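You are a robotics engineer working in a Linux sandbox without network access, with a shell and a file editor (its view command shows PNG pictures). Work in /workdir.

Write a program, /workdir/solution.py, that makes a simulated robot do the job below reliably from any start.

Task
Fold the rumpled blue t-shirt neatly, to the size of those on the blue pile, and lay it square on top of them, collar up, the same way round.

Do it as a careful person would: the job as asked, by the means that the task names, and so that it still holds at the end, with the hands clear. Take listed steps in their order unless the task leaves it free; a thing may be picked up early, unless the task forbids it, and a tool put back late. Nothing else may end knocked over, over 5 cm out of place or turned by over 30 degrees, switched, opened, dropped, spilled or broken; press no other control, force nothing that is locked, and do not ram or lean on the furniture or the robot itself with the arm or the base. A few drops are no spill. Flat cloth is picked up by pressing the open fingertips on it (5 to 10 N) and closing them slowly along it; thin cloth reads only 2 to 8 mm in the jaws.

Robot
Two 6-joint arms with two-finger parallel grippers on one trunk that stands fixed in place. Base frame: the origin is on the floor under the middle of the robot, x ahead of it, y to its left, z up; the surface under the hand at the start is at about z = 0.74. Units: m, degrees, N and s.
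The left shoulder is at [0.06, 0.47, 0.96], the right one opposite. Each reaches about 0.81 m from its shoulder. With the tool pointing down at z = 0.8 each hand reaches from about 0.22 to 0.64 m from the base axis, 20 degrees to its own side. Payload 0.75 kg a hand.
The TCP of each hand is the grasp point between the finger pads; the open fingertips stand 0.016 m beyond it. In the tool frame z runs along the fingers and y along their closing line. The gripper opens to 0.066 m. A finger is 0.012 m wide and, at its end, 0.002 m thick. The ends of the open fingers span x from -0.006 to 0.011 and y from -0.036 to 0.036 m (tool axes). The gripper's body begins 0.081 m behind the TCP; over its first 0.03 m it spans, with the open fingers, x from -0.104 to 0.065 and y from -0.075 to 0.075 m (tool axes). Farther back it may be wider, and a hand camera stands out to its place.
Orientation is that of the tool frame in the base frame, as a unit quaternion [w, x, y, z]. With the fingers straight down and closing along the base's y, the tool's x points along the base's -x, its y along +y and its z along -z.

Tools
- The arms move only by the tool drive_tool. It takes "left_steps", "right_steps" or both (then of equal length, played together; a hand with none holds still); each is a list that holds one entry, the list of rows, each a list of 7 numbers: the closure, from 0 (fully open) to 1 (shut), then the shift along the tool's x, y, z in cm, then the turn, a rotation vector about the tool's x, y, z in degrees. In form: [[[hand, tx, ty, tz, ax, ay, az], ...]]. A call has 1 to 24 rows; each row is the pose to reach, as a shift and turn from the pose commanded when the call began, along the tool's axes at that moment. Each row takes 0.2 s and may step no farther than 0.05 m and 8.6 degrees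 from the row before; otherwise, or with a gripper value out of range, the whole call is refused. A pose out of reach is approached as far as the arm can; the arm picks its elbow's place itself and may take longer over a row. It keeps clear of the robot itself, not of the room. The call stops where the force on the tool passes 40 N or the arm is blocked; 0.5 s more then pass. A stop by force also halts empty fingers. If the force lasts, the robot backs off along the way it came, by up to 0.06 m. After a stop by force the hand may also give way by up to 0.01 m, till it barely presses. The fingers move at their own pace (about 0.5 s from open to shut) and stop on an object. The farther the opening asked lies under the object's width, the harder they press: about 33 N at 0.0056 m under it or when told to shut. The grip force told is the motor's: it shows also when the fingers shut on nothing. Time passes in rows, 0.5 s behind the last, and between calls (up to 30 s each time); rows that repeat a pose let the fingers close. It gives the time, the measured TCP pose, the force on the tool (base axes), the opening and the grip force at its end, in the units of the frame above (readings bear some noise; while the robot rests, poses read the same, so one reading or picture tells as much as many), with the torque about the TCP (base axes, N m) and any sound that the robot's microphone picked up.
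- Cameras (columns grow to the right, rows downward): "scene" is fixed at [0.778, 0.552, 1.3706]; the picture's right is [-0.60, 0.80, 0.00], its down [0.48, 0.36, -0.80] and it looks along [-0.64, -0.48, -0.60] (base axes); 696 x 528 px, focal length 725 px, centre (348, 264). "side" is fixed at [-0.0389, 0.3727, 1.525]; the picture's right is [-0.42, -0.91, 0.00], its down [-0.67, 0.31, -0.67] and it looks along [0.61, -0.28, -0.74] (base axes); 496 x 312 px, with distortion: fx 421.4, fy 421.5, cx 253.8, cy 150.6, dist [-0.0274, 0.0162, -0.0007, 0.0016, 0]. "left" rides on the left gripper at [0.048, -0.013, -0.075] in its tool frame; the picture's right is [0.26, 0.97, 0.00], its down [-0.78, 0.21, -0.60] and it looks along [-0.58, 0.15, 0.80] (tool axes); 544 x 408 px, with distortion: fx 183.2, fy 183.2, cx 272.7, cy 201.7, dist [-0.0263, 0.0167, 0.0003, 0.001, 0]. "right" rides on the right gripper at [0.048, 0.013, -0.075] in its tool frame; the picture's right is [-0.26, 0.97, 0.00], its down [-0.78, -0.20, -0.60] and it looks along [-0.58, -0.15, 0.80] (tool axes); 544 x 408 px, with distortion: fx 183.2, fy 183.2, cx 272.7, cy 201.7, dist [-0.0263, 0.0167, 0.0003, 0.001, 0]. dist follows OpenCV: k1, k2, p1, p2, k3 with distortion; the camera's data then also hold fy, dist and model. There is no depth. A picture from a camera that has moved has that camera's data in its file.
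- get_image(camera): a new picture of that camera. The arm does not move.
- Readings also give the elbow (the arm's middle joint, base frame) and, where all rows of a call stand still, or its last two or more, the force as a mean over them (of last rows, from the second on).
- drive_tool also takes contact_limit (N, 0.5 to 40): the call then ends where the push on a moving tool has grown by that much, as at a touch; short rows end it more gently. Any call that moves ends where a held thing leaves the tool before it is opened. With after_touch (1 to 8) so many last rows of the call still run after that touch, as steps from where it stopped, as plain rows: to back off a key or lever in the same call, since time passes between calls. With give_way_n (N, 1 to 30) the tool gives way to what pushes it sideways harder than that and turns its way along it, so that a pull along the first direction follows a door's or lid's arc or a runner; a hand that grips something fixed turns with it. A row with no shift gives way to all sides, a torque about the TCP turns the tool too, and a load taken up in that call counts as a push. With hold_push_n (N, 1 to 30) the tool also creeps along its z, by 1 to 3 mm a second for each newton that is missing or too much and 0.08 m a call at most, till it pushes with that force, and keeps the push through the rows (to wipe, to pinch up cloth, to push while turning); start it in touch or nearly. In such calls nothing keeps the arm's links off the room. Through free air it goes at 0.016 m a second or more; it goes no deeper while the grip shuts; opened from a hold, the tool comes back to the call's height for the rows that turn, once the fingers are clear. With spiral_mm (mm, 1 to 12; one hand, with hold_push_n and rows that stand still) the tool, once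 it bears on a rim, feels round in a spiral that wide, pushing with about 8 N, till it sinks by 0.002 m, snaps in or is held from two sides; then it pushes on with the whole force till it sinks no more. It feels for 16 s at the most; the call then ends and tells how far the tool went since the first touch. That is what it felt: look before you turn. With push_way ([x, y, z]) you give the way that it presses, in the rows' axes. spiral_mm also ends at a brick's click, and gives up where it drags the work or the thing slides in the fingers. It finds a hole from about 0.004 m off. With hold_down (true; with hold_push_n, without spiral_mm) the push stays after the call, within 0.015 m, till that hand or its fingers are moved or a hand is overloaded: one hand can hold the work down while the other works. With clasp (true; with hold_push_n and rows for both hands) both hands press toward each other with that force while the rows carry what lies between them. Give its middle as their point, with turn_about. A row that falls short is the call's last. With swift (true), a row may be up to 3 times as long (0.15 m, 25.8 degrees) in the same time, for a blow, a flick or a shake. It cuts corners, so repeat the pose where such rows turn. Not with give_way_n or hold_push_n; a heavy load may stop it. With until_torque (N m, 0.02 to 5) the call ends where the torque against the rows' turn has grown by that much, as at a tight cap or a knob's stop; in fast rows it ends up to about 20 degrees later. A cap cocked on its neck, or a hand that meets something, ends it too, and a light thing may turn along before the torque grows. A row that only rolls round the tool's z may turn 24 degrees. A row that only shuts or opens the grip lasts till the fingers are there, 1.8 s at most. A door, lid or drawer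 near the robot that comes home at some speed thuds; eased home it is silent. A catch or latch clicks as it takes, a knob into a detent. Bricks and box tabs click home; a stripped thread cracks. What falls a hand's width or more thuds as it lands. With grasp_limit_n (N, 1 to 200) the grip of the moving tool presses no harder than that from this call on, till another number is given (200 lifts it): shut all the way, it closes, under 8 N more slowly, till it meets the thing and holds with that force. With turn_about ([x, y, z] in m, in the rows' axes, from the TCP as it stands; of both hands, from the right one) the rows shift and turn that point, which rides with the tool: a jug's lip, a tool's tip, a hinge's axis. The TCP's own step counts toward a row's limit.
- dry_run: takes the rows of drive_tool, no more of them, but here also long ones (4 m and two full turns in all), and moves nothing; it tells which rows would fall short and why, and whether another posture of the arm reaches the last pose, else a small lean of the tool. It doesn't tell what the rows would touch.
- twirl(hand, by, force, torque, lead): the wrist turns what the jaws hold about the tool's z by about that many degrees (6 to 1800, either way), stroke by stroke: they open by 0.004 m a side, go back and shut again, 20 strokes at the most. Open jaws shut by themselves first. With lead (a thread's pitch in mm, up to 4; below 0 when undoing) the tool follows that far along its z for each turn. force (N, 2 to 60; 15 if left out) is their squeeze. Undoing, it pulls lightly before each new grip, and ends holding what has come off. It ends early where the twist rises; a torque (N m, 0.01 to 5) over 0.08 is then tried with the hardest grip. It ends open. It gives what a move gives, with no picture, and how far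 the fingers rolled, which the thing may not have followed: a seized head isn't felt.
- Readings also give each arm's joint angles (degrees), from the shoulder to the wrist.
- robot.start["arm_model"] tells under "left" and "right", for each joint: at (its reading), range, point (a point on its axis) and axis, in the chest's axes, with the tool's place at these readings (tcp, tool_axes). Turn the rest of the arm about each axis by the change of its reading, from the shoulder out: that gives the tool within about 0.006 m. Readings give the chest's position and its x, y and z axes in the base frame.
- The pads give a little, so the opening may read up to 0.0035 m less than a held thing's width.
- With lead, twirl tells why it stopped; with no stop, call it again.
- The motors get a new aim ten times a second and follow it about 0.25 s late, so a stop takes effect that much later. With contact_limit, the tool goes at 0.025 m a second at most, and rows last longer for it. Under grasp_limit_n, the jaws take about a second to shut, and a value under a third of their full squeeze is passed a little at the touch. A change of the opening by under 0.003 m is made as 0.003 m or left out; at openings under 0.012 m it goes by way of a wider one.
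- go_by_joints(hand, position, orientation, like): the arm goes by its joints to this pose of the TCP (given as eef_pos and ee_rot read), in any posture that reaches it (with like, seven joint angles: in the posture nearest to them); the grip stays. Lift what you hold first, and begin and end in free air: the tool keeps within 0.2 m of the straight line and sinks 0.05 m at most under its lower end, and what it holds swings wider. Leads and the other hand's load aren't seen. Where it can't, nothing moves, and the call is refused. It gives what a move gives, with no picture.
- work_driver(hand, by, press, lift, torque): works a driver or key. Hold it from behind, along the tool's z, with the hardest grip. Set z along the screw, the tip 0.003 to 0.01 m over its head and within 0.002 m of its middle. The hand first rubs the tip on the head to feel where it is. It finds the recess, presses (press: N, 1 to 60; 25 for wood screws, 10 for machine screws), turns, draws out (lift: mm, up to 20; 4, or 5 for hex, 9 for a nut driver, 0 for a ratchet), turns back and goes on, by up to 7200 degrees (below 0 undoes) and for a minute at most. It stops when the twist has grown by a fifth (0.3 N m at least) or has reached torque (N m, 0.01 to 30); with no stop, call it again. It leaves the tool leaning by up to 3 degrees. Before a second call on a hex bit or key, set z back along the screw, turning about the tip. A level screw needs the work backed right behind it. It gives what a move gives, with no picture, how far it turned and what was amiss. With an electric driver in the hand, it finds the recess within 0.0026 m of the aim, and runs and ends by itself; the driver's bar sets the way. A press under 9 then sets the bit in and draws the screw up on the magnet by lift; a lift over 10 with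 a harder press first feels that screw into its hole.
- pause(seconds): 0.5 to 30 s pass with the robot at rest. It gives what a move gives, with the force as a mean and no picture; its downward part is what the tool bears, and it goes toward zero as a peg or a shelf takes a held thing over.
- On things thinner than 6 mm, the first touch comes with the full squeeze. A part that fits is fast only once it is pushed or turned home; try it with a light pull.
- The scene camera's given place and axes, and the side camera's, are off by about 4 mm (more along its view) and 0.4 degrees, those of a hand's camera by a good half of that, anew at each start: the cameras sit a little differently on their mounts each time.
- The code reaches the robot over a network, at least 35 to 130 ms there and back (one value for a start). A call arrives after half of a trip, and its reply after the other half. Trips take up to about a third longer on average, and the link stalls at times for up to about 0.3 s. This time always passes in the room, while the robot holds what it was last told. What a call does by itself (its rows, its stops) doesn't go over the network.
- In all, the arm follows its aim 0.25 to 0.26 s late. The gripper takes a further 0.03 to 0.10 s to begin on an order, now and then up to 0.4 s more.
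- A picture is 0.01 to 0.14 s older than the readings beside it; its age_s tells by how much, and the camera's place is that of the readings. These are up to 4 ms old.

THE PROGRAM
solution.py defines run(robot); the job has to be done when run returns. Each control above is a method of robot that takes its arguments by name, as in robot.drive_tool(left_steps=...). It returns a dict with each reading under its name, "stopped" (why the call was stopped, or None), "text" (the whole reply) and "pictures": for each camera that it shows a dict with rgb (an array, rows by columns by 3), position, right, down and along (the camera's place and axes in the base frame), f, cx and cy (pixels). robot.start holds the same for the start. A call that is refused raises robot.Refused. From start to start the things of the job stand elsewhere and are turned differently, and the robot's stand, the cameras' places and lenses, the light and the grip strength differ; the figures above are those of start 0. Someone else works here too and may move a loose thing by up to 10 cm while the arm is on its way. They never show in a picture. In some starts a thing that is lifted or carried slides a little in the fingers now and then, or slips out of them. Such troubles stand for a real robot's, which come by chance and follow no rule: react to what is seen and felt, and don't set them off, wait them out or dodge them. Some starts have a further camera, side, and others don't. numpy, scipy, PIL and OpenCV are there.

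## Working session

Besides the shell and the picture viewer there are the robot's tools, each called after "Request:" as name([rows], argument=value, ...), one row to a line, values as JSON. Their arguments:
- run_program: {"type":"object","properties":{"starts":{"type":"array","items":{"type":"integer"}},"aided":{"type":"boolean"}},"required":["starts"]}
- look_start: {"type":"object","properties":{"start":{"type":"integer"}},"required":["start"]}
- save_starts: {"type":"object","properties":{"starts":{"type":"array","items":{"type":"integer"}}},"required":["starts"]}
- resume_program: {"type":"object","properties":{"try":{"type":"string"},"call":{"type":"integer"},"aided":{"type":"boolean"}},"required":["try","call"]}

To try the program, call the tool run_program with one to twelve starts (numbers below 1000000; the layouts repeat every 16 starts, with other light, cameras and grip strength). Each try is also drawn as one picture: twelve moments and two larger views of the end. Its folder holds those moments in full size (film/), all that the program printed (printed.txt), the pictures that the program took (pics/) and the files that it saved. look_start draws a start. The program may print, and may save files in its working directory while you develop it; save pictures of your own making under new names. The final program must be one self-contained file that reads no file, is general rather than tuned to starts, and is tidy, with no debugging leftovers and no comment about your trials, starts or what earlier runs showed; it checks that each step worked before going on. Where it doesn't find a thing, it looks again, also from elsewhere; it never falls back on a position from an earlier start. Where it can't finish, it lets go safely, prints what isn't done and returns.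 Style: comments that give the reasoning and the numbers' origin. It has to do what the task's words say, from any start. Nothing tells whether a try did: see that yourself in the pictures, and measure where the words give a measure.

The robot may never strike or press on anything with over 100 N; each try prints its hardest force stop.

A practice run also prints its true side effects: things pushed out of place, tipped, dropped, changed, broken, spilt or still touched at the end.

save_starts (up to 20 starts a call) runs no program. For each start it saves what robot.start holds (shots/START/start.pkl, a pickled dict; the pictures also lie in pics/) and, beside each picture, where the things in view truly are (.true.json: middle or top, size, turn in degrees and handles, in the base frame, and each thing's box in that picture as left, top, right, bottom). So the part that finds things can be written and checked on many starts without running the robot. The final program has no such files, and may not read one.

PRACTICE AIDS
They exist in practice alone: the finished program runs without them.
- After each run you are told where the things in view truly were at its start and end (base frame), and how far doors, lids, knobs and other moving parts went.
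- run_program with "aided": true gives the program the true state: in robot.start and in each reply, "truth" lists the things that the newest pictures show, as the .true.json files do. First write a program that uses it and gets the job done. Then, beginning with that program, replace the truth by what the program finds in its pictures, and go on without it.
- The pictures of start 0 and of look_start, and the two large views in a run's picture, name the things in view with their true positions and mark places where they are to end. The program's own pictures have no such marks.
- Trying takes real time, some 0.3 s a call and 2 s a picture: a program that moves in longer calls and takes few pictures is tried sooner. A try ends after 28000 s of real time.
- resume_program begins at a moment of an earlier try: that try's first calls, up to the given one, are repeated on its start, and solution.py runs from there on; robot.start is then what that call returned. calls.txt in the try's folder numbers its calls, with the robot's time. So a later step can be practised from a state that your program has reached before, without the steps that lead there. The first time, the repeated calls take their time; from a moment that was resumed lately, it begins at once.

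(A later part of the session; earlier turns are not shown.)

```bash
cd /workdir; cat src/d_pile.py
```

```text
# ---------------------------------------------------------------------------------------------- the pile

RUN_UP = 0.04       # the fingers come down so far before the pile, more than the errors of its place and theirs


def shoulder_drop(left):
    return np.interp(np.abs(left), NECKLINE[:, 1], NECKLINE[:, 0])


def neckline(right, left):
    """The outline of collar and shoulders between two distances from the shirt's middle."""
    steps = np.unique(np.clip(np.r_[-NECKLINE[:, 1], NECKLINE[:, 1]], right, left))
    return np.c_[shoulder_drop(steps), steps]


def slid(centre, angle, spot, way, length):
    """Where a push at `spot` along `way` (in the pile's own axes) leaves the pile once its middle has gone `length`.

    A slowly pushed slab turns by the push's moment over the square of its radius of gyration, here 0.121 m.
    """
    turned = np.degrees(length * (spot[..., 0] * way[..., 1] - spot[..., 1] * way[..., 0]) / 0.121 ** 2)
    return centre + spin(way, angle + turned / 2) * (length * np.sinc(turned / 360))[..., None], angle + turned


class Pile:
    """Keeps track of the pile, and slides it with the right hand's shut fingertips."""

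    def __init__(self, arms, eyes):
        self.arms, self.eyes = arms, eyes
        self.frame = None       # its middle, and the way to its collar
        self.home = None        # set while it is pushed out of its place
        self.laden = False      # set once the shirt lies on it
        top = neckline(-PILE_HALF[1], PILE_HALF[1]) + [PILE_HALF[0], 0]
        self.outline = np.r_[top, PILE_HALF * [[-1, 1], [-1, -1]], top[:1]]

    def find(self, views):
        # Seen from aside, its outline lies some 12 mm under its top, or at its top with one more shirt on it.
        plan = self.eyes.plan([view for view in views if view.hand == 'right'], PILE_TOP - 0.012 * (not self.laden))
        frame, score = locate(plan.cloth, self.outline, self.frame, 0.12, 20) if self.frame else (None, 0)
        if score < 0.6:     # search round each print; on the pile it lies 0.03 m below the middle
            labels, count = ndimage.label(ndimage.binary_dilation(plan.print > 0, iterations=6))
            for label in range(1, count + 1):
                spot = GRID[labels == label].mean(0)
                for angle in (0, 90, 180, -90) if np.sum(labels == label) * CELL ** 2 > 0.005 else ():
                    found, fit = locate(plan.cloth, self.outline, Frame(spot + 0.03 * unit(angle), angle), 0.04, 45)
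                    if fit > score and found.own(spot)[0] < 0:
                        frame, score = found, fit
        say('pile', frame and frame.origin, frame and frame.angle, 'score', score)  #D
        if score > 0.4:
            self.frame = frame
        elif not self.laden:    # if the shirt hangs over and hides the outline, the reckoning of the pushes has to do
            raise Setback('the pile is not to be seen')

    def covers(self, points):
        return (np.abs(self.frame.own(points)) < PILE_HALF + 0.014).all(-1)

    def is_at(self, goal, slack=1):
        return (np.linalg.norm(self.frame.origin - goal.origin) < 0.022 * slack
                and abs(self.frame.angle - goal.angle) < 7 * slack)

    def best_push(self, goal, left_limit):
        """The first of the three pushes that come nearest to the goal, by a beam search; None if no push helps."""
        # The lowest shirt lies 0.007 m nearer to the collar than the outline. Pushes keep off the corners, where fingers slip.
        faces = [((up, -side * PILE_HALF[1]), (0, side)) for side in (1, -1) for up in np.linspace(-0.10, 0.10, 9)]
        faces += [((0.007 - end * PILE_HALF[0], left), (end, 0)) for end in (1, -1) for left in np.linspace(-0.09, 0.09, 7)]
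        pushes = [(*faces[0], 0)] + [(*face, length) for face in faces for length in np.arange(0.02, 0.10, 0.01)]
        spot, way, length = (np.array(part, float) for part in zip(*pushes))
        corners = self.outline[[0, -4, -3, -2]]
        centres, angles = self.frame.origin[None], np.array([self.frame.angle])
        costs, firsts = np.zeros(1), None
        for _ in range(3):
            total = costs[:, None] + 0.05 * length + 0.007 * (length > 0)
            for share in (0, 0.5, 1):
                centre, angle = slid(centres[:, None], angles[:, None], spot, way, share * length)
                # The fingers stay within reach, off the shirt and over the table, as they could catch on its edge.
                # The pile stays on the table and off the robot.
                tip = centre + spin(spot - RUN_UP * way, angle)
                excess = [np.linalg.norm(tip - SHOULDER['right'][:2], axis=-1) - 0.665, NEAREST_X - tip[..., 0],
                          tip[..., 1] + 0.02 - left_limit, 3 * (self.eyes.table[1, -1] + 0.005 - tip[..., 1])]
                if share:
                    rim = centre[..., None, :] + spin(corners, angle[..., None])
                    excess += [rim[..., 1].max(-1) - max(left_limit, -0.085), NEAREST_X - 0.05 - rim[..., 0].min(-1),
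                               self.eyes.table[1, -1] - 0.05 - rim[..., 1].min(-1)]
                total = total + np.maximum(excess, 0).sum(0) * (length > 0)
            miss = np.hypot(np.linalg.norm(centre - goal.origin, axis=-1), 0.12 * np.radians(angle - goal.angle))
            i, j = np.unravel_index(np.argsort(total + miss, axis=None)[:400], total.shape)
            centres, angles, costs = centre[i, j], angle[i, j], total[i, j]
            firsts = j if firsts is None else np.where(firsts[i], firsts[i], j)
        return (spot[firsts[0]], way[firsts[0]], length[firsts[0]]) if firsts[0] else None

    def push(self, spot, way, length):
        arms, start = self.arms, self.frame
        halfway = Frame(*slid(start.origin, start.angle, spot, way, length / 2))
        flip = 180 * round((bearing('right', halfway.at(*spot)) - halfway.angle - heading(way)) / 180)

        def pose(share, back, z):
            frame = Frame(*slid(start.origin, start.angle, spot, way, share * length))
            tip, toward = raised(frame.at(*spot - back * way), z), frame.angle + heading(way)
            # Leaning, the fingers touch the lowest shirt only; near the platform the hand has no room for that.
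            lean = 15 * (np.clip((tip[0] - NEAREST_X) / 0.06, 0, 1) if unit(toward)[0] > 0.3 else 1)
            return Way(tip, tool(toward + flip, lean, toward), 0)

        arms.move({'right': [arms.clear('right'), pose(0, RUN_UP, TABLE_Z + 0.14)]})
        arms.move({'right': [pose(0, RUN_UP, TABLE_Z + 0.025)]}, 0.02)
        z = TABLE_Z + 0.01 - np.clip(arms.lag('right')[2], -0.01, 0.015)
        arms.move({'right': [pose(0, RUN_UP, z)] + [pose(share, 0.008, z) for share in np.linspace(0, 1, 7)]}, 0.015)
        self.frame = Frame(*slid(start.origin, start.angle, spot, way, length))
        arms.move({'right': [pose(1, RUN_UP, TABLE_Z + 0.02), pose(1, RUN_UP + 0.005, TABLE_Z + 0.14)]}, 0.03)

    def slide_to(self, goal, left_limit):
        """Pushes and looks in turn, keeping to the right of y = left_limit."""
        for _ in range(7):
            push = None if self.is_at(goal) else self.best_push(goal, left_limit)
            say('push', push, 'goal', goal.origin, goal.angle, 'limit', left_limit)  #D
            if not push:
                break
            self.home = self.home or self.frame
            self.push(*push)
            self.find(self.eyes.survey({'right': Eyes.POSTS['right']}))
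        if not self.is_at(goal, slack=2):
            raise Setback('the pile has not slid to its place')

    def go_home(self):
        if self.home:
            self.slide_to(self.home, np.inf)
            self.home = None
```

```bash
cd /workdir; cat src/e_job.py; cat src/z_debug.py; cat src/build.sh
```

```text
# --------------------------------------------------------------------------------------------- the shirt

def rumpled_marks(cells):
    """The heading across the rumpled shirt, its far hem corner, and a spot on the sleeve at its other end."""
    along = np.linalg.eigh(np.cov(cells.T))[1][:, 1]
    frame = Frame([0, 0], heading(along * np.sign(along[1])) - 90)
    far, left = frame.own(cells).T
    # Its far side is nearly straight, and gives the heading better than its bulk does.
    steps = np.arange(left.min() + 0.05, left.max() - 0.05, 0.005)
    slope = theilslopes([far[np.abs(left - step) < 0.003].max() for step in steps], steps)[0]
    yaw = frame.angle - np.degrees(np.arctan(slope)) - 2.2
    shoulder, cuff = extreme(cells, yaw - 123), extreme(cells, yaw - 43)
    return yaw, extreme(cells, yaw + 32), shoulder + 0.25 * (cuff - shoulder)


class Pack:
    """The shirt where it lies folded in half, front up, with the fold (its "foot") toward the robot."""

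    def __init__(self, plan, mask):
        cells = GRID[mask]
        lower_edge = np.array([(0.08, 1), (0, 1), (0, -1), (0.08, -1)]) * [1, SHIRT_WIDTH / 2]
        foot, score = locate(plan.cloth, lower_edge, Frame(cells.mean(0) - 0.17 * unit(-12), -12), 0.11, 28, depth=0.03)
        self.found = score > 0.6 and (plan.print[mask] > 0).any()
        front, _ = locate(plan.print, PRINT, Frame(foot.at(PACK_LENGTH, 0), foot.angle), 0.1, 12, depth=0.008)
        below = PRINT[:3, 0].mean()
        by_print, print_left = foot.own(front.at(below, 0)) + [0.005 - below, 0]      # it bulges up, and shows 5 mm nearer
        # The far outline is the neckline or the hem under it, whichever reaches farther. Where one of them is hidden,
        # the print tells where the collar is, and the shirt's length where the hem is.
        up, left = foot.own(cells).T
        steps = np.arange(-0.17, 0.171, 0.005)
        seen = np.array([up[np.abs(left - step) < 0.002].max(initial=0) for step in steps])
        length, slant, middle, total, hem_slant = (grid[..., None] for grid in np.ix_(
            by_print + np.arange(-0.014, 0.015, 0.002), np.linspace(-0.12, 0.12, 17), print_left + np.arange(-0.027, 0.028, 0.003),
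            SHIRT_LENGTH + np.arange(-0.021, 0.016, 0.003), np.linspace(-0.06, 0.06, 5)))
        outline = np.maximum(length - slant * (steps - middle) + shoulder_drop(steps - middle), total - length + hem_slant * steps)
        misfit = np.minimum(np.abs(outline - seen), 0.012).mean(-1, keepdims=True)
        astray = 2 * np.abs(length - by_print) + np.abs(middle + below * slant - print_left) + np.abs(total - SHIRT_LENGTH)
        best = np.argmin(misfit + 0.03 * astray)
        self.length, slant, self.middle, misfit = (np.broadcast_to(part, misfit.shape).flat[best] for part in (length, slant, middle, misfit))
        self.frame, self.cells, self.open = foot, np.c_[up, left], misfit < 0.004
        self.skew = (slant + self.middle / self.length) / 2     # a slanting fold both tilts the collar and sets it aside
        self.shoulder = np.array([self.length - slant * SHOULDER_GRIP + shoulder_drop(SHOULDER_GRIP), self.middle + SHOULDER_GRIP])
        self.hem_showing = np.interp(self.shoulder[1], steps, seen) - self.shoulder[0]
        say('pack foot', foot.origin, foot.angle, score, 'print', np.array([by_print, print_left]), 'collar', np.array([self.length, self.middle]), np.degrees(slant), 'skew', np.degrees(self.skew), 'misfit mm', 1000 * misfit, 'hem', self.hem_showing, 'foot', [round(self.fold(u), 3) for u in (0.21, 0.137, 0, -0.137, -0.21)])  #D
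        self.slant = slant  #D

    def fold(self, left):
        """Where the fold lies, so far to the left of the middle; it is not quite straight."""
        return np.clip(self.cells[np.abs(self.cells[:, 1] - left) < 0.008, 0].min(initial=1), -0.02, 0.04)

    def ready(self, hangs):
        """Square, and short enough for one pinch to take the hem along with the shoulder. Each further hang gains less."""
        skew, hem = ((0, np.inf), (3.5, 0.009), (6, 0.004), (np.inf, -np.inf))[min(hangs, 3)]
        return abs(np.degrees(self.skew)) <= skew and self.hem_showing > hem and (self.open or hangs > 1)


class Job:
    def __init__(self, robot):
        self.arms = Arms(robot)
        self.eyes = Eyes(self.arms)
        self.pile = Pile(self.arms, self.eyes)
        self.foot_hangs = 0

    @property
    def edge(self):
        return self.eyes.table[0, -1]

    def pinch(self, plan, grips, flat=SIDE, rows=2, least=0.001):
        """Pinches the cloth with each hand: {hand: (spot, yaw, least lean, gap)}. It should read `least` in the jaws.

        From close above, the hand's camera shows where the cloth lies against the fingers, whatever the arm's error.
        That steers the hands that are to grip by a `flat` edge; raised edges show shifted, and serve only as a check.
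        """
        arms, spots = self.arms, {hand: grip[0] for hand, grip in grips.items()}

        def over(height):
            return {hand: [Way(raised(spots[hand], TABLE_Z + height), pinching(hand, spots[hand], yaw, lean), gap)]
                    for hand, (_, yaw, lean, gap) in grips.items()}

        for attempt in range(3):
            arms.move(over(0.09), lean=False)
            arms.move(over(0.035), 0.025, lean=False)
            for hand in grips if attempt == 0 else ():
                shift, agreement = drift(plan, self.eyes.close_up(hand), spots[hand])
                say('pinch', hand, spots[hand], 'shift', shift, 'agree', agreement)  #D
                if agreement < 0.5:
                    raise Setback('the shirt does not lie where it was seen')
                spots[hand] = spots[hand] + shift * (hand in flat)
            for height in (0.02, 0.005):
                arms.move(over(height), 0.02, offset=True, lean=False)
            dbg_pic(*grips)  #D
            arms.close_on_table(grips, rows)
            arms.holding |= {hand for hand in grips if not arms.empty(hand) and (arms.width(hand) >= least or attempt == 2)}
            grips = {hand: grip for hand, grip in grips.items() if hand not in arms.holding}
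            if not grips:
                return
            arms.release({hand: [0, 0] for hand in grips})
        raise Setback('the fingers do not get hold of the cloth')

    def spread_out(self, plan, mask):
        """Lifts the shirt by its far side and draws it out over the table. The right hand keeps the sleeve."""
        arms = self.arms
        yaw, corner, sleeve = rumpled_marks(GRID[mask])
        say('marks', yaw, corner, sleeve, np.linalg.norm(corner - sleeve))  #D
        corner = corner - spin([0.002, 0.006], yaw)
        self.pinch(plan, {'left': (corner, yaw, 0, 0.05), 'right': (sleeve, yaw - 10, 0, 0.05)}, flat=['left'], rows=3)
        arms.move({hand: [Way(arms.tip(hand) + [0, 0, 0.1])] for hand in SIDE})
        # It hangs just in front of the table, as there is no height to clear it; 0.555 m apart, the grips are taut.
        front, ahead = self.edge - 0.03, tool(0)
        arms.move({'left': [Way([0.38, 0.53, 1.05], ahead), Way([0.33, 0.53, 1.34], ahead), Way([front, 0.555, 1.34], ahead)],
                   'right': [Way([0.38, 0, 1.07], ahead), Way([0.33, 0, 1.37], ahead), Way([front, 0, 1.37], ahead)]})
        # The right hand runs out of reach at x = 0.68, so it stays up and draws the collar to 0.31 m from the edge.
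        height, hem = 0.917 + (self.edge - 0.125) / 0.79, min(self.edge + 0.54, 0.775)
        paths = {'left': [[front, 0.555, 1.09], [self.edge + 0.18, 0.555, 0.93], [hem - 0.07, 0.555, 0.85]],
                 'right': [[front, 0, 1.12], [self.edge + 0.2, 0, height - 0.02], [0.667, 0, height]]}
        arms.move({hand: [Way(tip, ahead) for tip in path] for hand, path in paths.items()})
        arms.move({'left': [Way([hem, 0.555, TABLE_Z + 0.035], ahead)], 'right': [Way([0.677, 0, 0.95], ahead)]}, 0.03)
        arms.release({'left': [-0.01, 0.02]})

    def take_near_shoulder(self):
        """Pinches the free shoulder with the left hand. Gives that grip's distance from the shirt's middle."""
        plan = self.eyes.plan(self.eyes.survey({'left': [([0.40, 0.33, 1.13], tool(-15)), ([0.36, 0.16, 1.08], tool(-30, 5))]}),
                              CLOTH_Z)
        dbg_pic('scene')  #D
        plan.cloth[self.pile.covers(GRID)] = 0
        frame, score = locate(plan.cloth, neckline(-0.26, 0.07), Frame([self.edge + 0.31, -0.03], -90), 0.15, 45)
        say('neckline', frame.origin, frame.angle, score)  #D
        if score < 0.6:
            raise Setback('the collar has not come to lie open')
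        for out in np.arange(0.235, 0.15, -0.005):
            spot = frame.at(shoulder_drop(out) - 0.01, -out)
            if spot[0] > max(NEAREST_X, self.edge + 0.018):
                break
        self.pinch(plan, {'left': (spot, frame.angle + 105, 0, 0.045)})
        return out

    def fold_in_half(self, out):
        """Hangs the shirt by its shoulders, lays its lower half down toward the robot and its upper half on that."""
        arms = self.arms
        upper = 0.256                   # from the grips to the fold: the pile's length less the shoulders' slope
        fold = max(NEAREST_X + 0.015, self.edge + 0.035)
        hem = fold + 0.565 - upper      # the grips hang 0.60 m over the hem, which is dragged by 0.035 m
        # The right hand holds its sleeve 0.29 m from the middle, where the shirt is shorter. It goes as far left as it can.
        longer = {'left': 0.003 + 0.4 * (0.235 - out), 'right': -0.029}
        y = {'right': SHOULDER['right'][1] + np.sqrt(0.68 ** 2 - (hem - 0.07) ** 2)}
        y['left'] = y['right'] + 0.29 + out
        say('half: fold', fold, 'hem', hem, 'upper', upper, 'y', y, 'out', out)  #D

        def path(*points):
            """Waypoints from (x, height over the table), each hand's farther from the table along the cloth."""
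            return {hand: [Way([x + longer[hand] * max(x - fold, 0) * slant / np.hypot(max(x - fold, 0) * slant, z), y[hand],
                                TABLE_Z + z + longer[hand] * z / np.hypot(max(x - fold, 0) * slant, z)], tool(-90))
                           for x, z, slant in points] for hand in SIDE}

        arms.move({'left': [Way(arms.tip('left') + [0, 0, 0.08])]})
        top = path((0.50, 0.64, 0))
        arms.move({'left': [Way([0.28, 0.13, 1.10], tool(-30)), Way([0.36, y['left'] - 0.08, 1.33], tool(-65))] + top['left'],
                   'right': [Way([0.60, -0.03, 1.15], tool(-30)), Way([0.54, y['right'], 1.31], tool(-65))] + top['right']})
        arms.move(path((hem - 0.01, 0.64, 0)), 0.015)
        dbg_pic('scene')  #D
        arms.move(path((hem - 0.045, 0.57, 0)), 0.03)
        arms.follow(path((hem - 0.16, 0.46, 0), (fold - 0.035, upper + 0.02, 0)), 0.03)
        dbg_pic('scene')  #D
        arms.follow(path((fold - 0.035, upper - 0.005, 0), (fold + 0.1, upper - 0.08, 1), (fold + upper - 0.06, 0.09, 1),
                         (fold + upper, 0.025, 1)), 0.03)
        arms.release({hand: [0.02, 0] for hand in SIDE})

    def hang_by_foot(self, plan, pack):
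        """Hangs the pack by its fold and lays it down, collar first. The new fold runs through the two grips."""
        arms = self.arms
        # A pinch up to 0.014 m inside the fold keeps the length; farther in, it takes the rest off the upper layer.
        lengths = {hand: pack.length - pack.skew * side * FOOT_GRIP - pack.fold(side * FOOT_GRIP) for hand, side in SIDE.items()}
        wanted = min(PACK_LENGTH, min(lengths.values()) + 0.012) if self.foot_hangs and pack.open else np.inf
        inside = {hand: np.clip(0.014 + length - wanted, 0.008, 0.06) for hand, length in lengths.items()}
        spots = {hand: pack.frame.at(pack.fold(side * FOOT_GRIP) + inside[hand], side * FOOT_GRIP) for hand, side in SIDE.items()}
        say('foot', inside, spots)  #D
        self.pinch(plan, {hand: (spots[hand], pack.frame.angle - 90 * side, 0, 0.045) for hand, side in SIDE.items()})
        self.foot_hangs += 1
        middle, half = (arms.tip('left') + arms.tip('right')) / 2, np.linalg.norm(arms.tip('left') - arms.tip('right')) / 2 + 0.003
        # The pack lands turned toward the right hand, and as far from the pile as lets that hand reach its shoulder (0.70 m).
        angle = -25
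        x = max(NEAREST_X, self.edge) - spin([0, -FOOT_GRIP], angle)[0]
        shoulder = Frame([x, 0], angle).at(0.31, -PILE_HALF[1]) - SHOULDER['right'][:2]
        foot = Frame([x, np.sqrt(0.70 ** 2 - shoulder[0] ** 2) - shoulder[1]], angle)
        end = 0.006 + 0.7 * np.mean(list(inside.values()))

        def held(frame, z):
            return {hand: Way(raised(frame.at(0, side * half), TABLE_Z + z), tool(frame.angle - 90 * side)) for hand, side in SIDE.items()}

        def path(*points):
            return both(held(Frame(foot.at(end + up, 0), angle), z) for up, z in points)

        arms.move({hand: [Way(arms.tip(hand) + [0, 0, 0.06])] for hand in SIDE}, 0.035)
        arms.move(both([held(Frame(middle[:2] + 0.12 * unit(pack.frame.angle), pack.frame.angle), 0.27),
                        *(held(Frame(foot.at(end + up, 0), angle), z) for up, z in ((0.29, 0.44), (0.375, 0.42)))]), 0.035)
        dbg_pic('scene')  #D
        # The hands stay a little farther out than they are high, so that the cloth is drawn along and does not curl under.
        arms.move(path((0.375, 0.365)), 0.02)
        arms.follow(path((0.32, 0.31), (0.165, 0.175), (0.015, 0.05), (0, 0.02)))
        arms.release({hand: [0, 0] for hand in SIDE})

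    def lay_on_pile(self, plan, pack):
        """Hangs the pack by the line of its right-hand fold and lays it on the pile: left side first, then back over that."""
        arms, pile = self.arms, self.pile.frame
        line, angle = pack.middle - PILE_HALF[1] - 0.003, pack.frame.angle
        length = max(pack.length, SHIRT_LENGTH - pack.length)
        # The right hand closes square to the shoulder's edge. One finger starts 0.012 m beyond it, on the hem.
        yaw, gap = {'left': -90, 'right': 70}, 0.055
        spot = pack.frame.at(*pack.shoulder) - (gap / 2 - 0.012) * unit(angle + yaw['right'] - 90)
        self.pinch(plan, {'right': (spot, angle + yaw['right'], 0, gap)}, rows=3)
        self.pinch(plan, {'left': (pack.frame.at(pack.fold(line) + 0.008, line), angle + yaw['left'], 12, 0.045)})
        middle, span = (arms.tip('left') + arms.tip('right')) / 2, np.linalg.norm(arms.tip('left') - arms.tip('right')) + 0.002
        say('span', span, 'L', pack.length, 'hem', pack.hem_showing, 'hangs', self.foot_hangs)  #D

        def aloft(*points):
            return {hand: [Way(raised(Frame([x, y], turned).at(-side * span / 2, 0), z), tool(turned + yaw[hand]))
                           for x, y, z, turned in points] for hand, side in SIDE.items()}

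        def above(*points):
            """Waypoints from (left of the pile's middle, height over its top, lean of the right hand)."""
            ways = {hand: [] for hand in SIDE}
            for left, z, lean in points:
                # High over the pile, both hands keep back as far as the left one needs to reach.
                ups = 0.018 - length / 2 - np.arange(0, 0.06, 0.002)
                reach = np.linalg.norm(raised(pile.at(ups, left), PILE_TOP + z) - SHOULDER['left'], axis=1)
                up = ups[np.argmin(np.maximum(reach, STRETCH - 0.004))]
                ways['left'].append(Way(raised(pile.at(up, left), PILE_TOP + z), tool(pile.angle + yaw['left'])))
                ways['right'].append(Way(raised(pile.at(up + span, left + 0.011), PILE_TOP + z), tool(pile.angle + yaw['right'], lean, pile.angle + 90)))
            return ways

        arms.move({hand: [Way(arms.tip(hand) + [0, 0, 0.06])] for hand in SIDE}, 0.03)
        dbg_pic('scene', 'side', 'right')  #D
        arms.move(aloft((middle[0], middle[1] + 0.01, 1.02, angle), (middle[0], middle[1] + 0.03, 1.14, angle - 10),
                        (0.42, -0.03, 1.31, -45)), 0.03)
        dbg_pic('scene', 'side')  #D
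        arms.move(above((-0.10, 0.54, 0)), 0.02)
        arms.robot.pause(seconds=1.0)
        dbg_pic('scene', 'side', 'left')  #D
        arms.move(above((-0.09, 0.505, 0)), 0.025)
        arms.follow(above((0, 0.415, 0)))
        dbg_pic('left', 'right')  #D
        arms.follow(above((0.08, 0.335, 0), (0.154, 0.255, 0)))
        dbg_pic('scene', 'side', 'left', 'right')  #D
        arms.follow(above((0.112, 0.185, 0), (0.024, 0.097, 10), (-0.065, 0.049, 20), (0.015 - PILE_HALF[1], 0.025, 30)))
        dbg_pic('side', 'left', 'right')  #D
        self.pile.laden = True
        arms.release({hand: -0.02 * unit(pile.angle + 90) for hand in SIDE})
        say('laid on', pile.origin, pile.angle)  #D
        arms.move({'left': [Way([0.38, 0.05, 1.02], tool(-40, 10), 0), Way(*Eyes.POSTS['left'][0])]})

    def stack_faults(self):
        """Looks down on the pile and names what is amiss with the shirt on it."""
        pile = self.pile.frame
        posts = [(raised(pile.origin + [ahead, 0], 1.16), tool(0)) for ahead in (-0.1, 0.06)]
        plan = self.eyes.plan(self.eyes.survey({'right': posts}), PILE_TOP + 0.015)
        front, score = locate(plan.print, PRINT, Frame(pile.at(PILE_HALF[0], 0), pile.angle), 0.1, 20, depth=0.008)
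        shift = pile.own(front.at(*PRINT[:3].mean(0))) - PRINT[:3].mean(0) - [PILE_HALF[0], 0]
        overhang = max(((np.abs(pile.own(GRID[mask])) - PILE_HALF).max() for mask in patches(plan.cloth > 0)), default=0)
        say('stack', shift, front.angle - pile.angle, score, 'overhang', overhang)  #D
        checks = {'its front does not show on top': score < 0.3, 'it lies off the middle': np.abs(shift).max() > 0.025,
                  'it lies askew': abs(front.angle - pile.angle) > 8, 'it sticks out over the pile': overhang > 0.025}
        return [fault for fault, found in checks.items() if found]

    def next_step(self):
        views = self.eyes.survey()
        self.pile.find(views)
        plan = self.eyes.plan(views, CLOTH_Z)
        plan.cloth[self.pile.covers(GRID)] = 0
        masks = patches(plan.cloth > 0)
        if not masks:
            raise Setback('the shirt is not to be seen')
        pack = Pack(plan, masks[0])
        turned = Frame([0.35 + 0.4 * self.edge, -0.305], -79)
        if not pack.found:
            self.spreads = getattr(self, 'spreads', 0) + 1  #D
            if self.spreads > 2: raise SystemExit  #D
            self.pile.go_home()
            self.foot_hangs = 0
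            self.spread_out(plan, masks[0])
            self.fold_in_half(self.take_near_shoulder())
        elif not self.pile.is_at(turned, slack=2):
            self.pile.slide_to(turned, GRID[masks[0]][:, 1].min())
        elif not pack.ready(self.foot_hangs):
            self.hang_by_foot(plan, pack)
        else:
            self.lay_on_pile(plan, pack)

    def let_go(self):
        """Lays what the hands still hold down in the middle of the table, and takes them away open."""
        arms = self.arms
        held, arms.holding = arms.holding, set()
        if any(arms.tip(hand)[2] > TABLE_Z + 0.05 for hand in held):
            middle = np.mean([arms.tip(hand) for hand in held], 0)
            place = np.array([0.45, 0.15 + 0.15 * np.mean([SIDE[hand] for hand in held])])
            with suppress(Setback):
                arms.move({hand: [Way(raised(place + (arms.tip(hand) - middle)[:2], z), tool(heading(spin(arms.aim[hand][1][:2, 1], -90))))
                                  for z in (middle[2], TABLE_Z + 0.05)] for hand in held})
        with suppress(Setback):
            arms.release({hand: [0, 0] for hand in SIDE if hand in held or arms.tip(hand)[2] < TABLE_Z + 0.1})

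    def attempt(self, step):
        """Runs a step and gives its result. After a setback, the hands are left empty and clear."""
        try:
            return step()
        except Setback as trouble:
            print('Setback:', trouble)
            say('SETBACK', trouble)  #D
            self.let_go()
        except SystemExit: self.stop = True  #D


def run(robot):
    robot = Logged(robot)  #D
    job = Job(robot)
    Logged.job = job  #D
    for _ in range(10):
        if getattr(job, 'stop', 0): break  #D
        if not job.pile.laden:
            job.attempt(job.next_step)
    if job.pile.laden: job.attempt(job.stack_faults); dbg_pic('scene', 'side')  #D
    for _ in range(2):
        job.attempt(job.pile.go_home)
    faults = job.attempt(job.stack_faults) if job.pile.laden else ['it is not on the pile']
    if faults is None:
        print('The shirt was laid on the pile, but the result could not be checked.')
    elif faults:
        print('Not done with the shirt:', '; '.join(faults))
    else:
        print('The shirt lies folded on the pile.')
    if job.pile.home:
        print('Not done: the pile is not back in its place.')


import sys as _sys, time as _time, pickle as _pickle
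np.set_printoptions(precision=3, suppress=True, linewidth=200, legacy='1.25')
VARIANT = 0


def say(*a):
    open('dbg.txt', 'a').write(' '.join(str(round(x, 3)) if isinstance(x, float) else str(x) for x in a) + '\n')


def dbg_pic(*cams):
    for c in cams:
        try:
            Logged.me.get_image(camera=c)
        except Logged.me.Refused:
            pass


class Logged:
    job = None

    def __init__(s, robot):
        global VARIANT
        s.r, s.start, s.Refused, s.log, s.t0, s.n = robot, robot.start, robot.Refused, [], _time.time(), 0
        Logged.me = s
        VARIANT = int(robot.start['pictures']['left']['rgb'].astype(int).sum()) // 7 % 12
        say('variant', VARIANT)

    def __getattr__(s, what):
        def call(**k):
            names, f, paths = [], _sys._getframe(1), None
            while f:
                names.append(f.f_code.co_name)
                if f.f_code.co_name == 'drive': paths = f.f_locals['paths']
                f = f.f_back
            name = 'pic ' + k['camera'] if what == 'get_image' else 'look' if 'survey' in names else 'shut' if 'close_on_table' in names else \
                next((n for n in names if n in ('release', 'pinch', 'push', 'let_go', 'spread_out', 'fold_in_half', 'hang_by_foot', 'lay_on_pile')), names[2])
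            try:
                rep = getattr(s.r, what)(**k)
            except s.Refused as e:
                if what != 'get_image': say('REFUSED', name, what, str(e)[:200])
                raise
            s.n += 1
            aims = {h: (paths[h][-1][:2] if paths and h in paths else Logged.job.arms.aim[h]) for h in SIDE}
            s.log.append((s.n, name, {a: v for a, v in rep.items() if a != 'pictures'}, aims))
            _pickle.dump(s.log, open('log.pkl', 'wb'))
            if what != 'get_image':
                o = f"[{s.n} {name} t={rep.get('t')} real={_time.time() - s.t0:.0f}] {what if what != 'drive_tool' else ''} {(rep.get('stopped') or '')[:70]}"
                for h in SIDE:
                    if paths and h not in paths: continue
                    R = Rotation.from_quat(np.roll(rep[h + '_ee_rot'], -1)).as_matrix(); p = np.array(rep[h + '_eef_pos']) + TIP * R[:, 2]
                    o += f"\n    {h[0]} {p.round(3)} off {((p - aims[h][0]) * 1000).round(0)} F{np.round(rep[h + '_contact_force'])} w{rep[h + '_gripper_width']} " + ' '.join(v[:80] for a, v in rep.items() if a.startswith(h + ' hand'))
                    if paths:
                        w = min((float(slack(h, r[0], r[1][None, :, 2])[0]), i) for i, r in enumerate(paths[h]))
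                        if w[0] < 1.5: o += f'\n   !! slack {name} {h} {paths[h][w[1]][0]} {w[0]:.1f}'
                say(o)
            return rep
        return call
cd /workdir/src
if [ "$1" = final ]; then cat [a-y]_*.py | grep -v '#D$' > ../solution.py; else cat [a-z]_*.py > ../solution.py; fi
cat [a-z]_*.py > ../dev/cur.py
```

```bash
cd /workdir; ls dev; cat dev/nv.py; cat dev/stk.py; cat dev/rp.py; cat dev/t7.py
```

```text
build.sh
cal.py
cur.py
e1.py
e10.py
e11.py
e2.py
e3.py
e4.py
e5.py
e6.py
e7.py
e8.py
e9.py
ev.py
ev2.py
ev3.py
feat.py
fh.py
fin.py
geo.py
grip0.py
hang.py
hov.py
laid.py
last.py
lay.py
lib0.py
lib1.py
lib2.py
lib3.py
lw.py
m0.png
m1.png
m2.png
m3.png
mock.py
mock2.py
mont.py
mos.py
multi.py
nv.py
old_solution.py
pile.py
psim.py
ptrace.py
push.py
push2.py
pz.py
rp.py
sc.py
see.py
seq.py
shape.py
sheet.py
sol_e11.py
src016
src017
src018
stk.py
stk2.py
stk3.py
t1.py
t2.py
t3.py
t4.py
t5.py
t6.py
t7.py
t8.py
tab.py
tv.py
v.png
v2.png
w.png
zoom.py
zs.py
import sys,glob,pickle,os,json,time
exec(open('/workdir/dev/cur.py').read())
sys.path.insert(0,'/workdir/dev')
from geo import load
def say(*a): print('     ',' '.join(str(round(x, 3)) if isinstance(x, float) else str(x) for x in a))
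def dirs(run):
    ds=sorted([d for r in run.split(',') for d in glob.glob(f'/workdir/runs/{r}*')],key=lambda d:(d.split('/')[-1][:3],int(''.join(c for c in d.split('start')[-1].split('_')[0] if c.isdigit()))))
    if os.environ.get('S'): ds=[d for d in ds if d.split('start')[-1] in os.environ['S'].split(',')]
    return ds
def nm(d): return d.split('/')[-1].replace('_start',' s')
def events(d):
    """list of ('look',[(cam,file,reading)]) and ('pic',name of preceding call,(cam,file,reading))"""
    lg=pickle.load(open(d+'/log.pkl','rb')); fs={c:sorted(glob.glob(f'{d}/pics/*_{c}.png'))[1:] for c in('left','right','side','scene')}
    out=[]; prev=None; cur=None; last=None
    for e in lg:
        if e[1].startswith('pic'):
            c=e[1][4:]; f=fs[c].pop(0); it=(c,f,dict(prev,**e[2]),e[0])
            if cur is not None: cur.append(it)
            else: out.append((last,[it]))
        elif e[1].startswith('look'):
            if cur is None or (last=='look' and len([x for x in cur if x[0]==cur[0][0]])>=2 and 0): cur=[]; out.append(('look',cur))
        else: cur=None
        if 'left_eef_pos' in e[2]: prev=e[2]; last=e[1]
    return out
def pose_of(r,h):
    R=Rotation.from_quat(np.roll(r[h+'_ee_rot'],-1)).as_matrix(); return np.array(r[h+'_eef_pos'])+TIP*R[:,2],R
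class E(Eyes):
    def __init__(s): Eyes.__init__(s,None)
    def v(s,it,close=False):
        v=View(load(it[1]),it[0],*pose_of(it[2],it[0]),s.wrist_error[it[0]],s.white[it[0]] if close else None); s.white[it[0]]=v.white; return v
    def group(s,g):
        views=[s.v(it) for it in g if it[0] in SIDE]; known=len(s.table)==4
        calibrate(views,s.table,0.7 if known else 3.0)
        if not known: s.wrist_error={h:np.mean([v.wrist.T@v.error for v in views if v.hand==h],0) for h in SIDE}
        return views
class Canvas:
    def __init__(s,views,z,frame,up,left,res,power=4):
        s.f,s.up,s.left,s.res=frame,up,left,res
        U,W=np.meshgrid(np.arange(up[1],up[0],-res),np.arange(left[1],left[0],-res),indexing='ij'); pts=raised(frame.at(U,W),z); tot=0; wt=1e-9
        for v in views:
            way=pts-v.pose()[0]; w=((v.sample(~v.hidden,pts)>0.99)*(way[...,2]**2/np.sum(way**2,-1))**power)[...,None]; tot=tot+w*v.sample(v.rgb,pts); wt=wt+w
        s.im=np.clip(tot/wt*1.05,0,255).astype(np.uint8).copy()
    def px(s,p):
        o=s.f.own(np.asarray(p,float)[...,:2]); return np.round(np.stack([(s.left[1]-o[...,1])/s.res,(s.up[1]-o[...,0])/s.res],-1)).astype(np.int32)
    def line(s,pts,c=(255,0,0)): cv2.polylines(s.im,[s.px(pts)],False,c,1)
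    def dot(s,p,c=(255,0,0),r=2): cv2.circle(s.im,tuple(int(x) for x in s.px(p)),r,c,-1)
    def text(s,t,row=0): cv2.putText(s.im,t,(3,14+15*row),0,0.45,(255,0,0),1)
def sheet(ims,cols):
    ims=list(ims); h=max(i.shape[0] for i in ims); w=max(i.shape[1] for i in ims)
    ims=[np.pad(i,((0,h-i.shape[0]),(0,w-i.shape[1]),(0,0))) for i in ims]
    while len(ims)%cols: ims.append(np.zeros_like(ims[0]))
    cv2.imwrite(os.environ.get('O','/workdir/dev/v.png'),np.vstack([np.hstack(ims[i:i+cols]) for i in range(0,len(ims),cols)])[:,:,::-1])
BASE=Frame([0,0],0)
exec(open('/workdir/dev/nv.py').read())
import re
np.set_printoptions(precision=3,suppress=True,linewidth=220,legacy='1.25')
# the pack before the lay (P=1) or the stack right after it
ims=[]
for d in dirs(sys.argv[1]):
    t=open(d+'/dbg.txt').read(); m=re.search(r'laid on \[ *(\S+) +(\S+) *\] (\S+)\n\[(\d+)',t)
    if not m: continue
    cx,cy,a,n=map(float,m.groups()); L=[g for k,g in events(d) if k=='look' and g]; e=E(); e.group(L[0]); sl=re.findall(r'\nspan (.*)',t)[-1]
    before=[g for g in L if g[0][3]<n][-1]; after=[g for g in L if g[0][3]>n][0]
    if os.environ.get('P'):
        V=e.group(before); cv=Canvas(V,0.745,BASE,(0.23,0.75),(-0.22,0.52),0.0012); cv.text(nm(d)); ims.append(cv.im)
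        for p in re.findall(r'pinch \w+ \[ *(\S+) +(\S+) *\]',t)[-2:]: cv.dot(np.array(p,float))
        continue
    f=Frame([cx,cy],a); V=e.group([it for it in after if it[0]=='right'][:2]); cv=Canvas(V,float(os.environ.get('Z',0.795)),f,(-0.25,0.22),(-0.19,0.19),0.001,power=12); cv.line(f.at(*Pile(None,None).outline.T)); cv.text(nm(d)); cv.text(sl,1); ims.append(cv.im)
    lg=pickle.load(open(d+'/log.pkl','rb')); last=[x for x in lg if x[0]<n and x[1]=='lay_on_pile'][-1]
    for h in SIDE: cv.dot(pose_of(last[2],h)[0],(255,0,0),3)
    tr=[x for x in lg if x[0]<=after[1][3] and x[2].get('truth')]
    if tr:
        tr=tr[-1][2]['truth']; s=[x for x in tr if x['name']=='blue t-shirt'][0]; b=sorted([x for x in tr if x['name'].startswith('folded')],key=lambda x:-x['centre'][2])[0]; g=Frame(b['centre'][:2],b['yaw']+90-180*round((b['yaw']+90-a)/180))
        print(nm(d),sl,'| pile',f.origin,round(a),'true-mine',f.own(g.origin),round(g.angle-a,1),'| neck',g.own(np.array(s['neck'][:2])),'corners',*sorted(g.own(np.array(s['corners'])[:,:2]),key=lambda p:np.arctan2(p[1],p[0])),s['top_z'])
        for c in s['corners']: cv.dot(c,(0,160,0),3)
        cv.dot(s['neck'],(0,160,0),3)
sheet(ims,int(sys.argv[2]))
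exec(open('/workdir/dev/nv.py').read())
import re
ims=[]
for d in dirs(sys.argv[1]):
    ev=events(d); i=next((j for j,(k,g) in reversed(list(enumerate(ev))) if k=='lay_on_pile' and g[0][0]=='right' and ev[j-1][0]!='lay_on_pile' or k=='lay_on_pile' and g[0][0]=='right' and pose_of(g[0][2],'right')[0][2]<0.83 and pose_of(g[0][2],'right')[0][1]>-0.13 and pose_of(g[0][2],'left')[0][1]>0),None)
    if i is None: continue
    pre=[g[0] for k,g in ev[:i] if k=='pinch' and g[0][0]=='right'][-1]
    row=[]
    for it in (pre,ev[i][1][0]):
        im=load(it[1])['rgb'][90:290,152:392]; row.append(cv2.resize(im,None,fx=1.5,fy=1.5,interpolation=cv2.INTER_CUBIC))
    im=np.hstack(row).copy(); cv2.putText(im,nm(d)+' w %.1f'%(1000*ev[i][1][0][2]['right_gripper_width']),(3,14),0,0.5,(255,0,0),1); ims.append(im)
sheet(ims,int(sys.argv[2]))
exec(open('/workdir/dev/nv.py').read())
import re
np.set_printoptions(precision=3,suppress=True,linewidth=250,legacy='1.25')
def say(*a): S.append(a)
ims=[]
for d in dirs(sys.argv[1]):
    EV=events(d); e=E(); print(nm(d)); lg=pickle.load(open(d+'/log.pkl','rb')); hung=False; first=True
    for kk,g in EV:
        if not (kk=='look' and len(g)>=4 and {'left','right'}<={x[0] for x in g}): continue
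        hung=any(x[1]=='hang_by_foot' for x in lg if x[0]<g[0][3])
        if not first and not hung and not os.environ.get('A'): continue
        S=[]; V=e.group(g); P=Pile(None,e)
        if first: first=False; continue
        try: P.find(V)
        except Setback: continue
        plan=e.plan(V,CLOTH_Z); plan.cloth[P.covers(GRID)]=0
        m=patches(plan.cloth>0)
        if not m: continue
        t=time.time(); k=Pack(plan,m[0]); a=S[-1]; t=time.time()-t
        tr=[x for x in lg if x[0]<=g[3][3] and x[2].get('truth')]
        s=[y for x in tr for y in x[2]['truth'] if y['name']=='blue t-shirt']
        foot=Frame(a[1],a[2]); extra=()
        if s: s=s[-1]; extra=('| true',foot.own(np.array(s['neck'][:2]))+[0.019,0],'hem',*foot.own(np.array(s['own_corners'])[:2,:2]))
        print('  ',*[round(x,3) if isinstance(x,(float,np.floating)) else x for x in a[2:]],*extra,k.ready(1),round(t,1))
        cv=Canvas(V,CLOTH_Z,k.frame,(-0.03,0.39),(-0.3,0.3),0.0013); st=np.arange(-0.2,0.2,0.005)
        cv.line(k.frame.at(k.length-k.slant*st+shoulder_drop(st),st+k.middle)); cv.dot(k.frame.at(*k.shoulder)); cv.line(k.frame.at(0*st,st)); cv.text(nm(d)); ims.append(cv.im)
sheet(ims,int(sys.argv[2]))
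```

```bash
cd /workdir; python dev/stk.py 019 4; O=/workdir/dev/v2.png P=1 python dev/stk.py 019 4
```

```text
019 s512 0.28 L 0.325 hem 0.014 hangs 2 | pile [ 0.435 -0.335] -73 true-mine [ 0.005 -0.005] -0.8 | neck [ 0.134 -0.023] corners [-0.171 -0.103] [ 0.129 -0.126] [0.18  0.084] [-0.145  0.144] 0.837
019 s513 0.262 L 0.324 hem 0.038 hangs 2 | pile [ 0.453 -0.317] -81 true-mine [-0.    -0.002] -1.7 | neck [0.159 0.007] corners [-0.148 -0.147] [ 0.122 -0.146] [0.121 0.142] [-0.176  0.13 ] 0.824
019 s514 0.276 L 0.344 hem 0.027 hangs 1 | pile [ 0.438 -0.33 ] -76 true-mine [-0.001 -0.003] 0.2 | neck [0.157 0.013] corners [-0.159 -0.128] [ 0.131 -0.138] [0.138 0.149] [-0.223  0.135] 0.85
019 s515 0.261 L 0.338 hem 0.027 hangs 2 | pile [ 0.43  -0.322] -81 true-mine [0.002 0.003] 0.2 | neck [ 0.151 -0.001] corners [-0.16  -0.148] [ 0.143 -0.139] [0.13  0.145] [-0.17   0.133] 0.829
019 s517 0.283 L 0.348 hem 0.011 hangs 1 | pile [ 0.429 -0.322] -80 true-mine [-0.006  0.   ] -0.3 | neck [ 0.173 -0.019] corners [-0.2   -0.156] [ 0.134 -0.163] [0.153 0.122] [-0.222  0.112] 0.847
019 s518 0.267 L 0.338 hem 0.031 hangs 1 | pile [ 0.432 -0.301] -77 true-mine [ 0.009 -0.003] -0.5 | neck [0.131 0.017] corners [-0.166 -0.143] [ 0.148 -0.131] [0.139 0.144] [-0.191  0.141] 0.822
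019 s520 0.256 L 0.318 hem 0.069 hangs 2 | pile [ 0.434 -0.322] -76 true-mine [0.    0.004] 0.6 | neck [ 0.126 -0.051] corners [-0.206 -0.148] [ 0.126 -0.114] [0.133 0.102] [-0.258  0.047] 0.839
019 s522 0.298 L 0.345 hem 0.018 hangs 1 | pile [ 0.448 -0.307] -83 true-mine [-0.002  0.006] 0.1 | neck [0.153 0.003] corners [-0.158 -0.147] [ 0.156 -0.118] [0.132 0.148] [-0.146  0.136] 0.842
019 s523 0.246 L 0.332 hem 0.053 hangs 2 | pile [ 0.432 -0.297] -81 true-mine [ 0.008 -0.001] -0.7 | neck [0.137 0.033] corners [-0.167 -0.136] [ 0.108 -0.121] [0.151 0.111] [-0.18  0.14] 0.828
019 s524 0.306 L 0.33 hem 0.039 hangs 2 | pile [ 0.453 -0.294] -80 true-mine [-0.003  0.011] -0.7 | neck [ 0.162 -0.06 ] corners [-0.157 -0.125] [ 0.163 -0.135] [0.206 0.1  ] [-0.125  0.109] 0.827
019 s525 0.264 L 0.339 hem 0.032 hangs 1 | pile [ 0.459 -0.307] -75 true-mine [-0.002  0.001] -1.4 | neck [ 0.147 -0.001] corners [-0.211 -0.151] [ 0.113 -0.151] [0.132 0.115] [-0.229  0.094] 0.843
019 s526 0.261 L 0.326 hem 0.05 hangs 1 | pile [ 0.453 -0.294] -80 true-mine [0.001 0.008] -0.3 | neck [ 0.136 -0.003] corners [-0.159 -0.147] [ 0.11  -0.158] [0.111 0.142] [-0.236  0.13 ] 0.848
```

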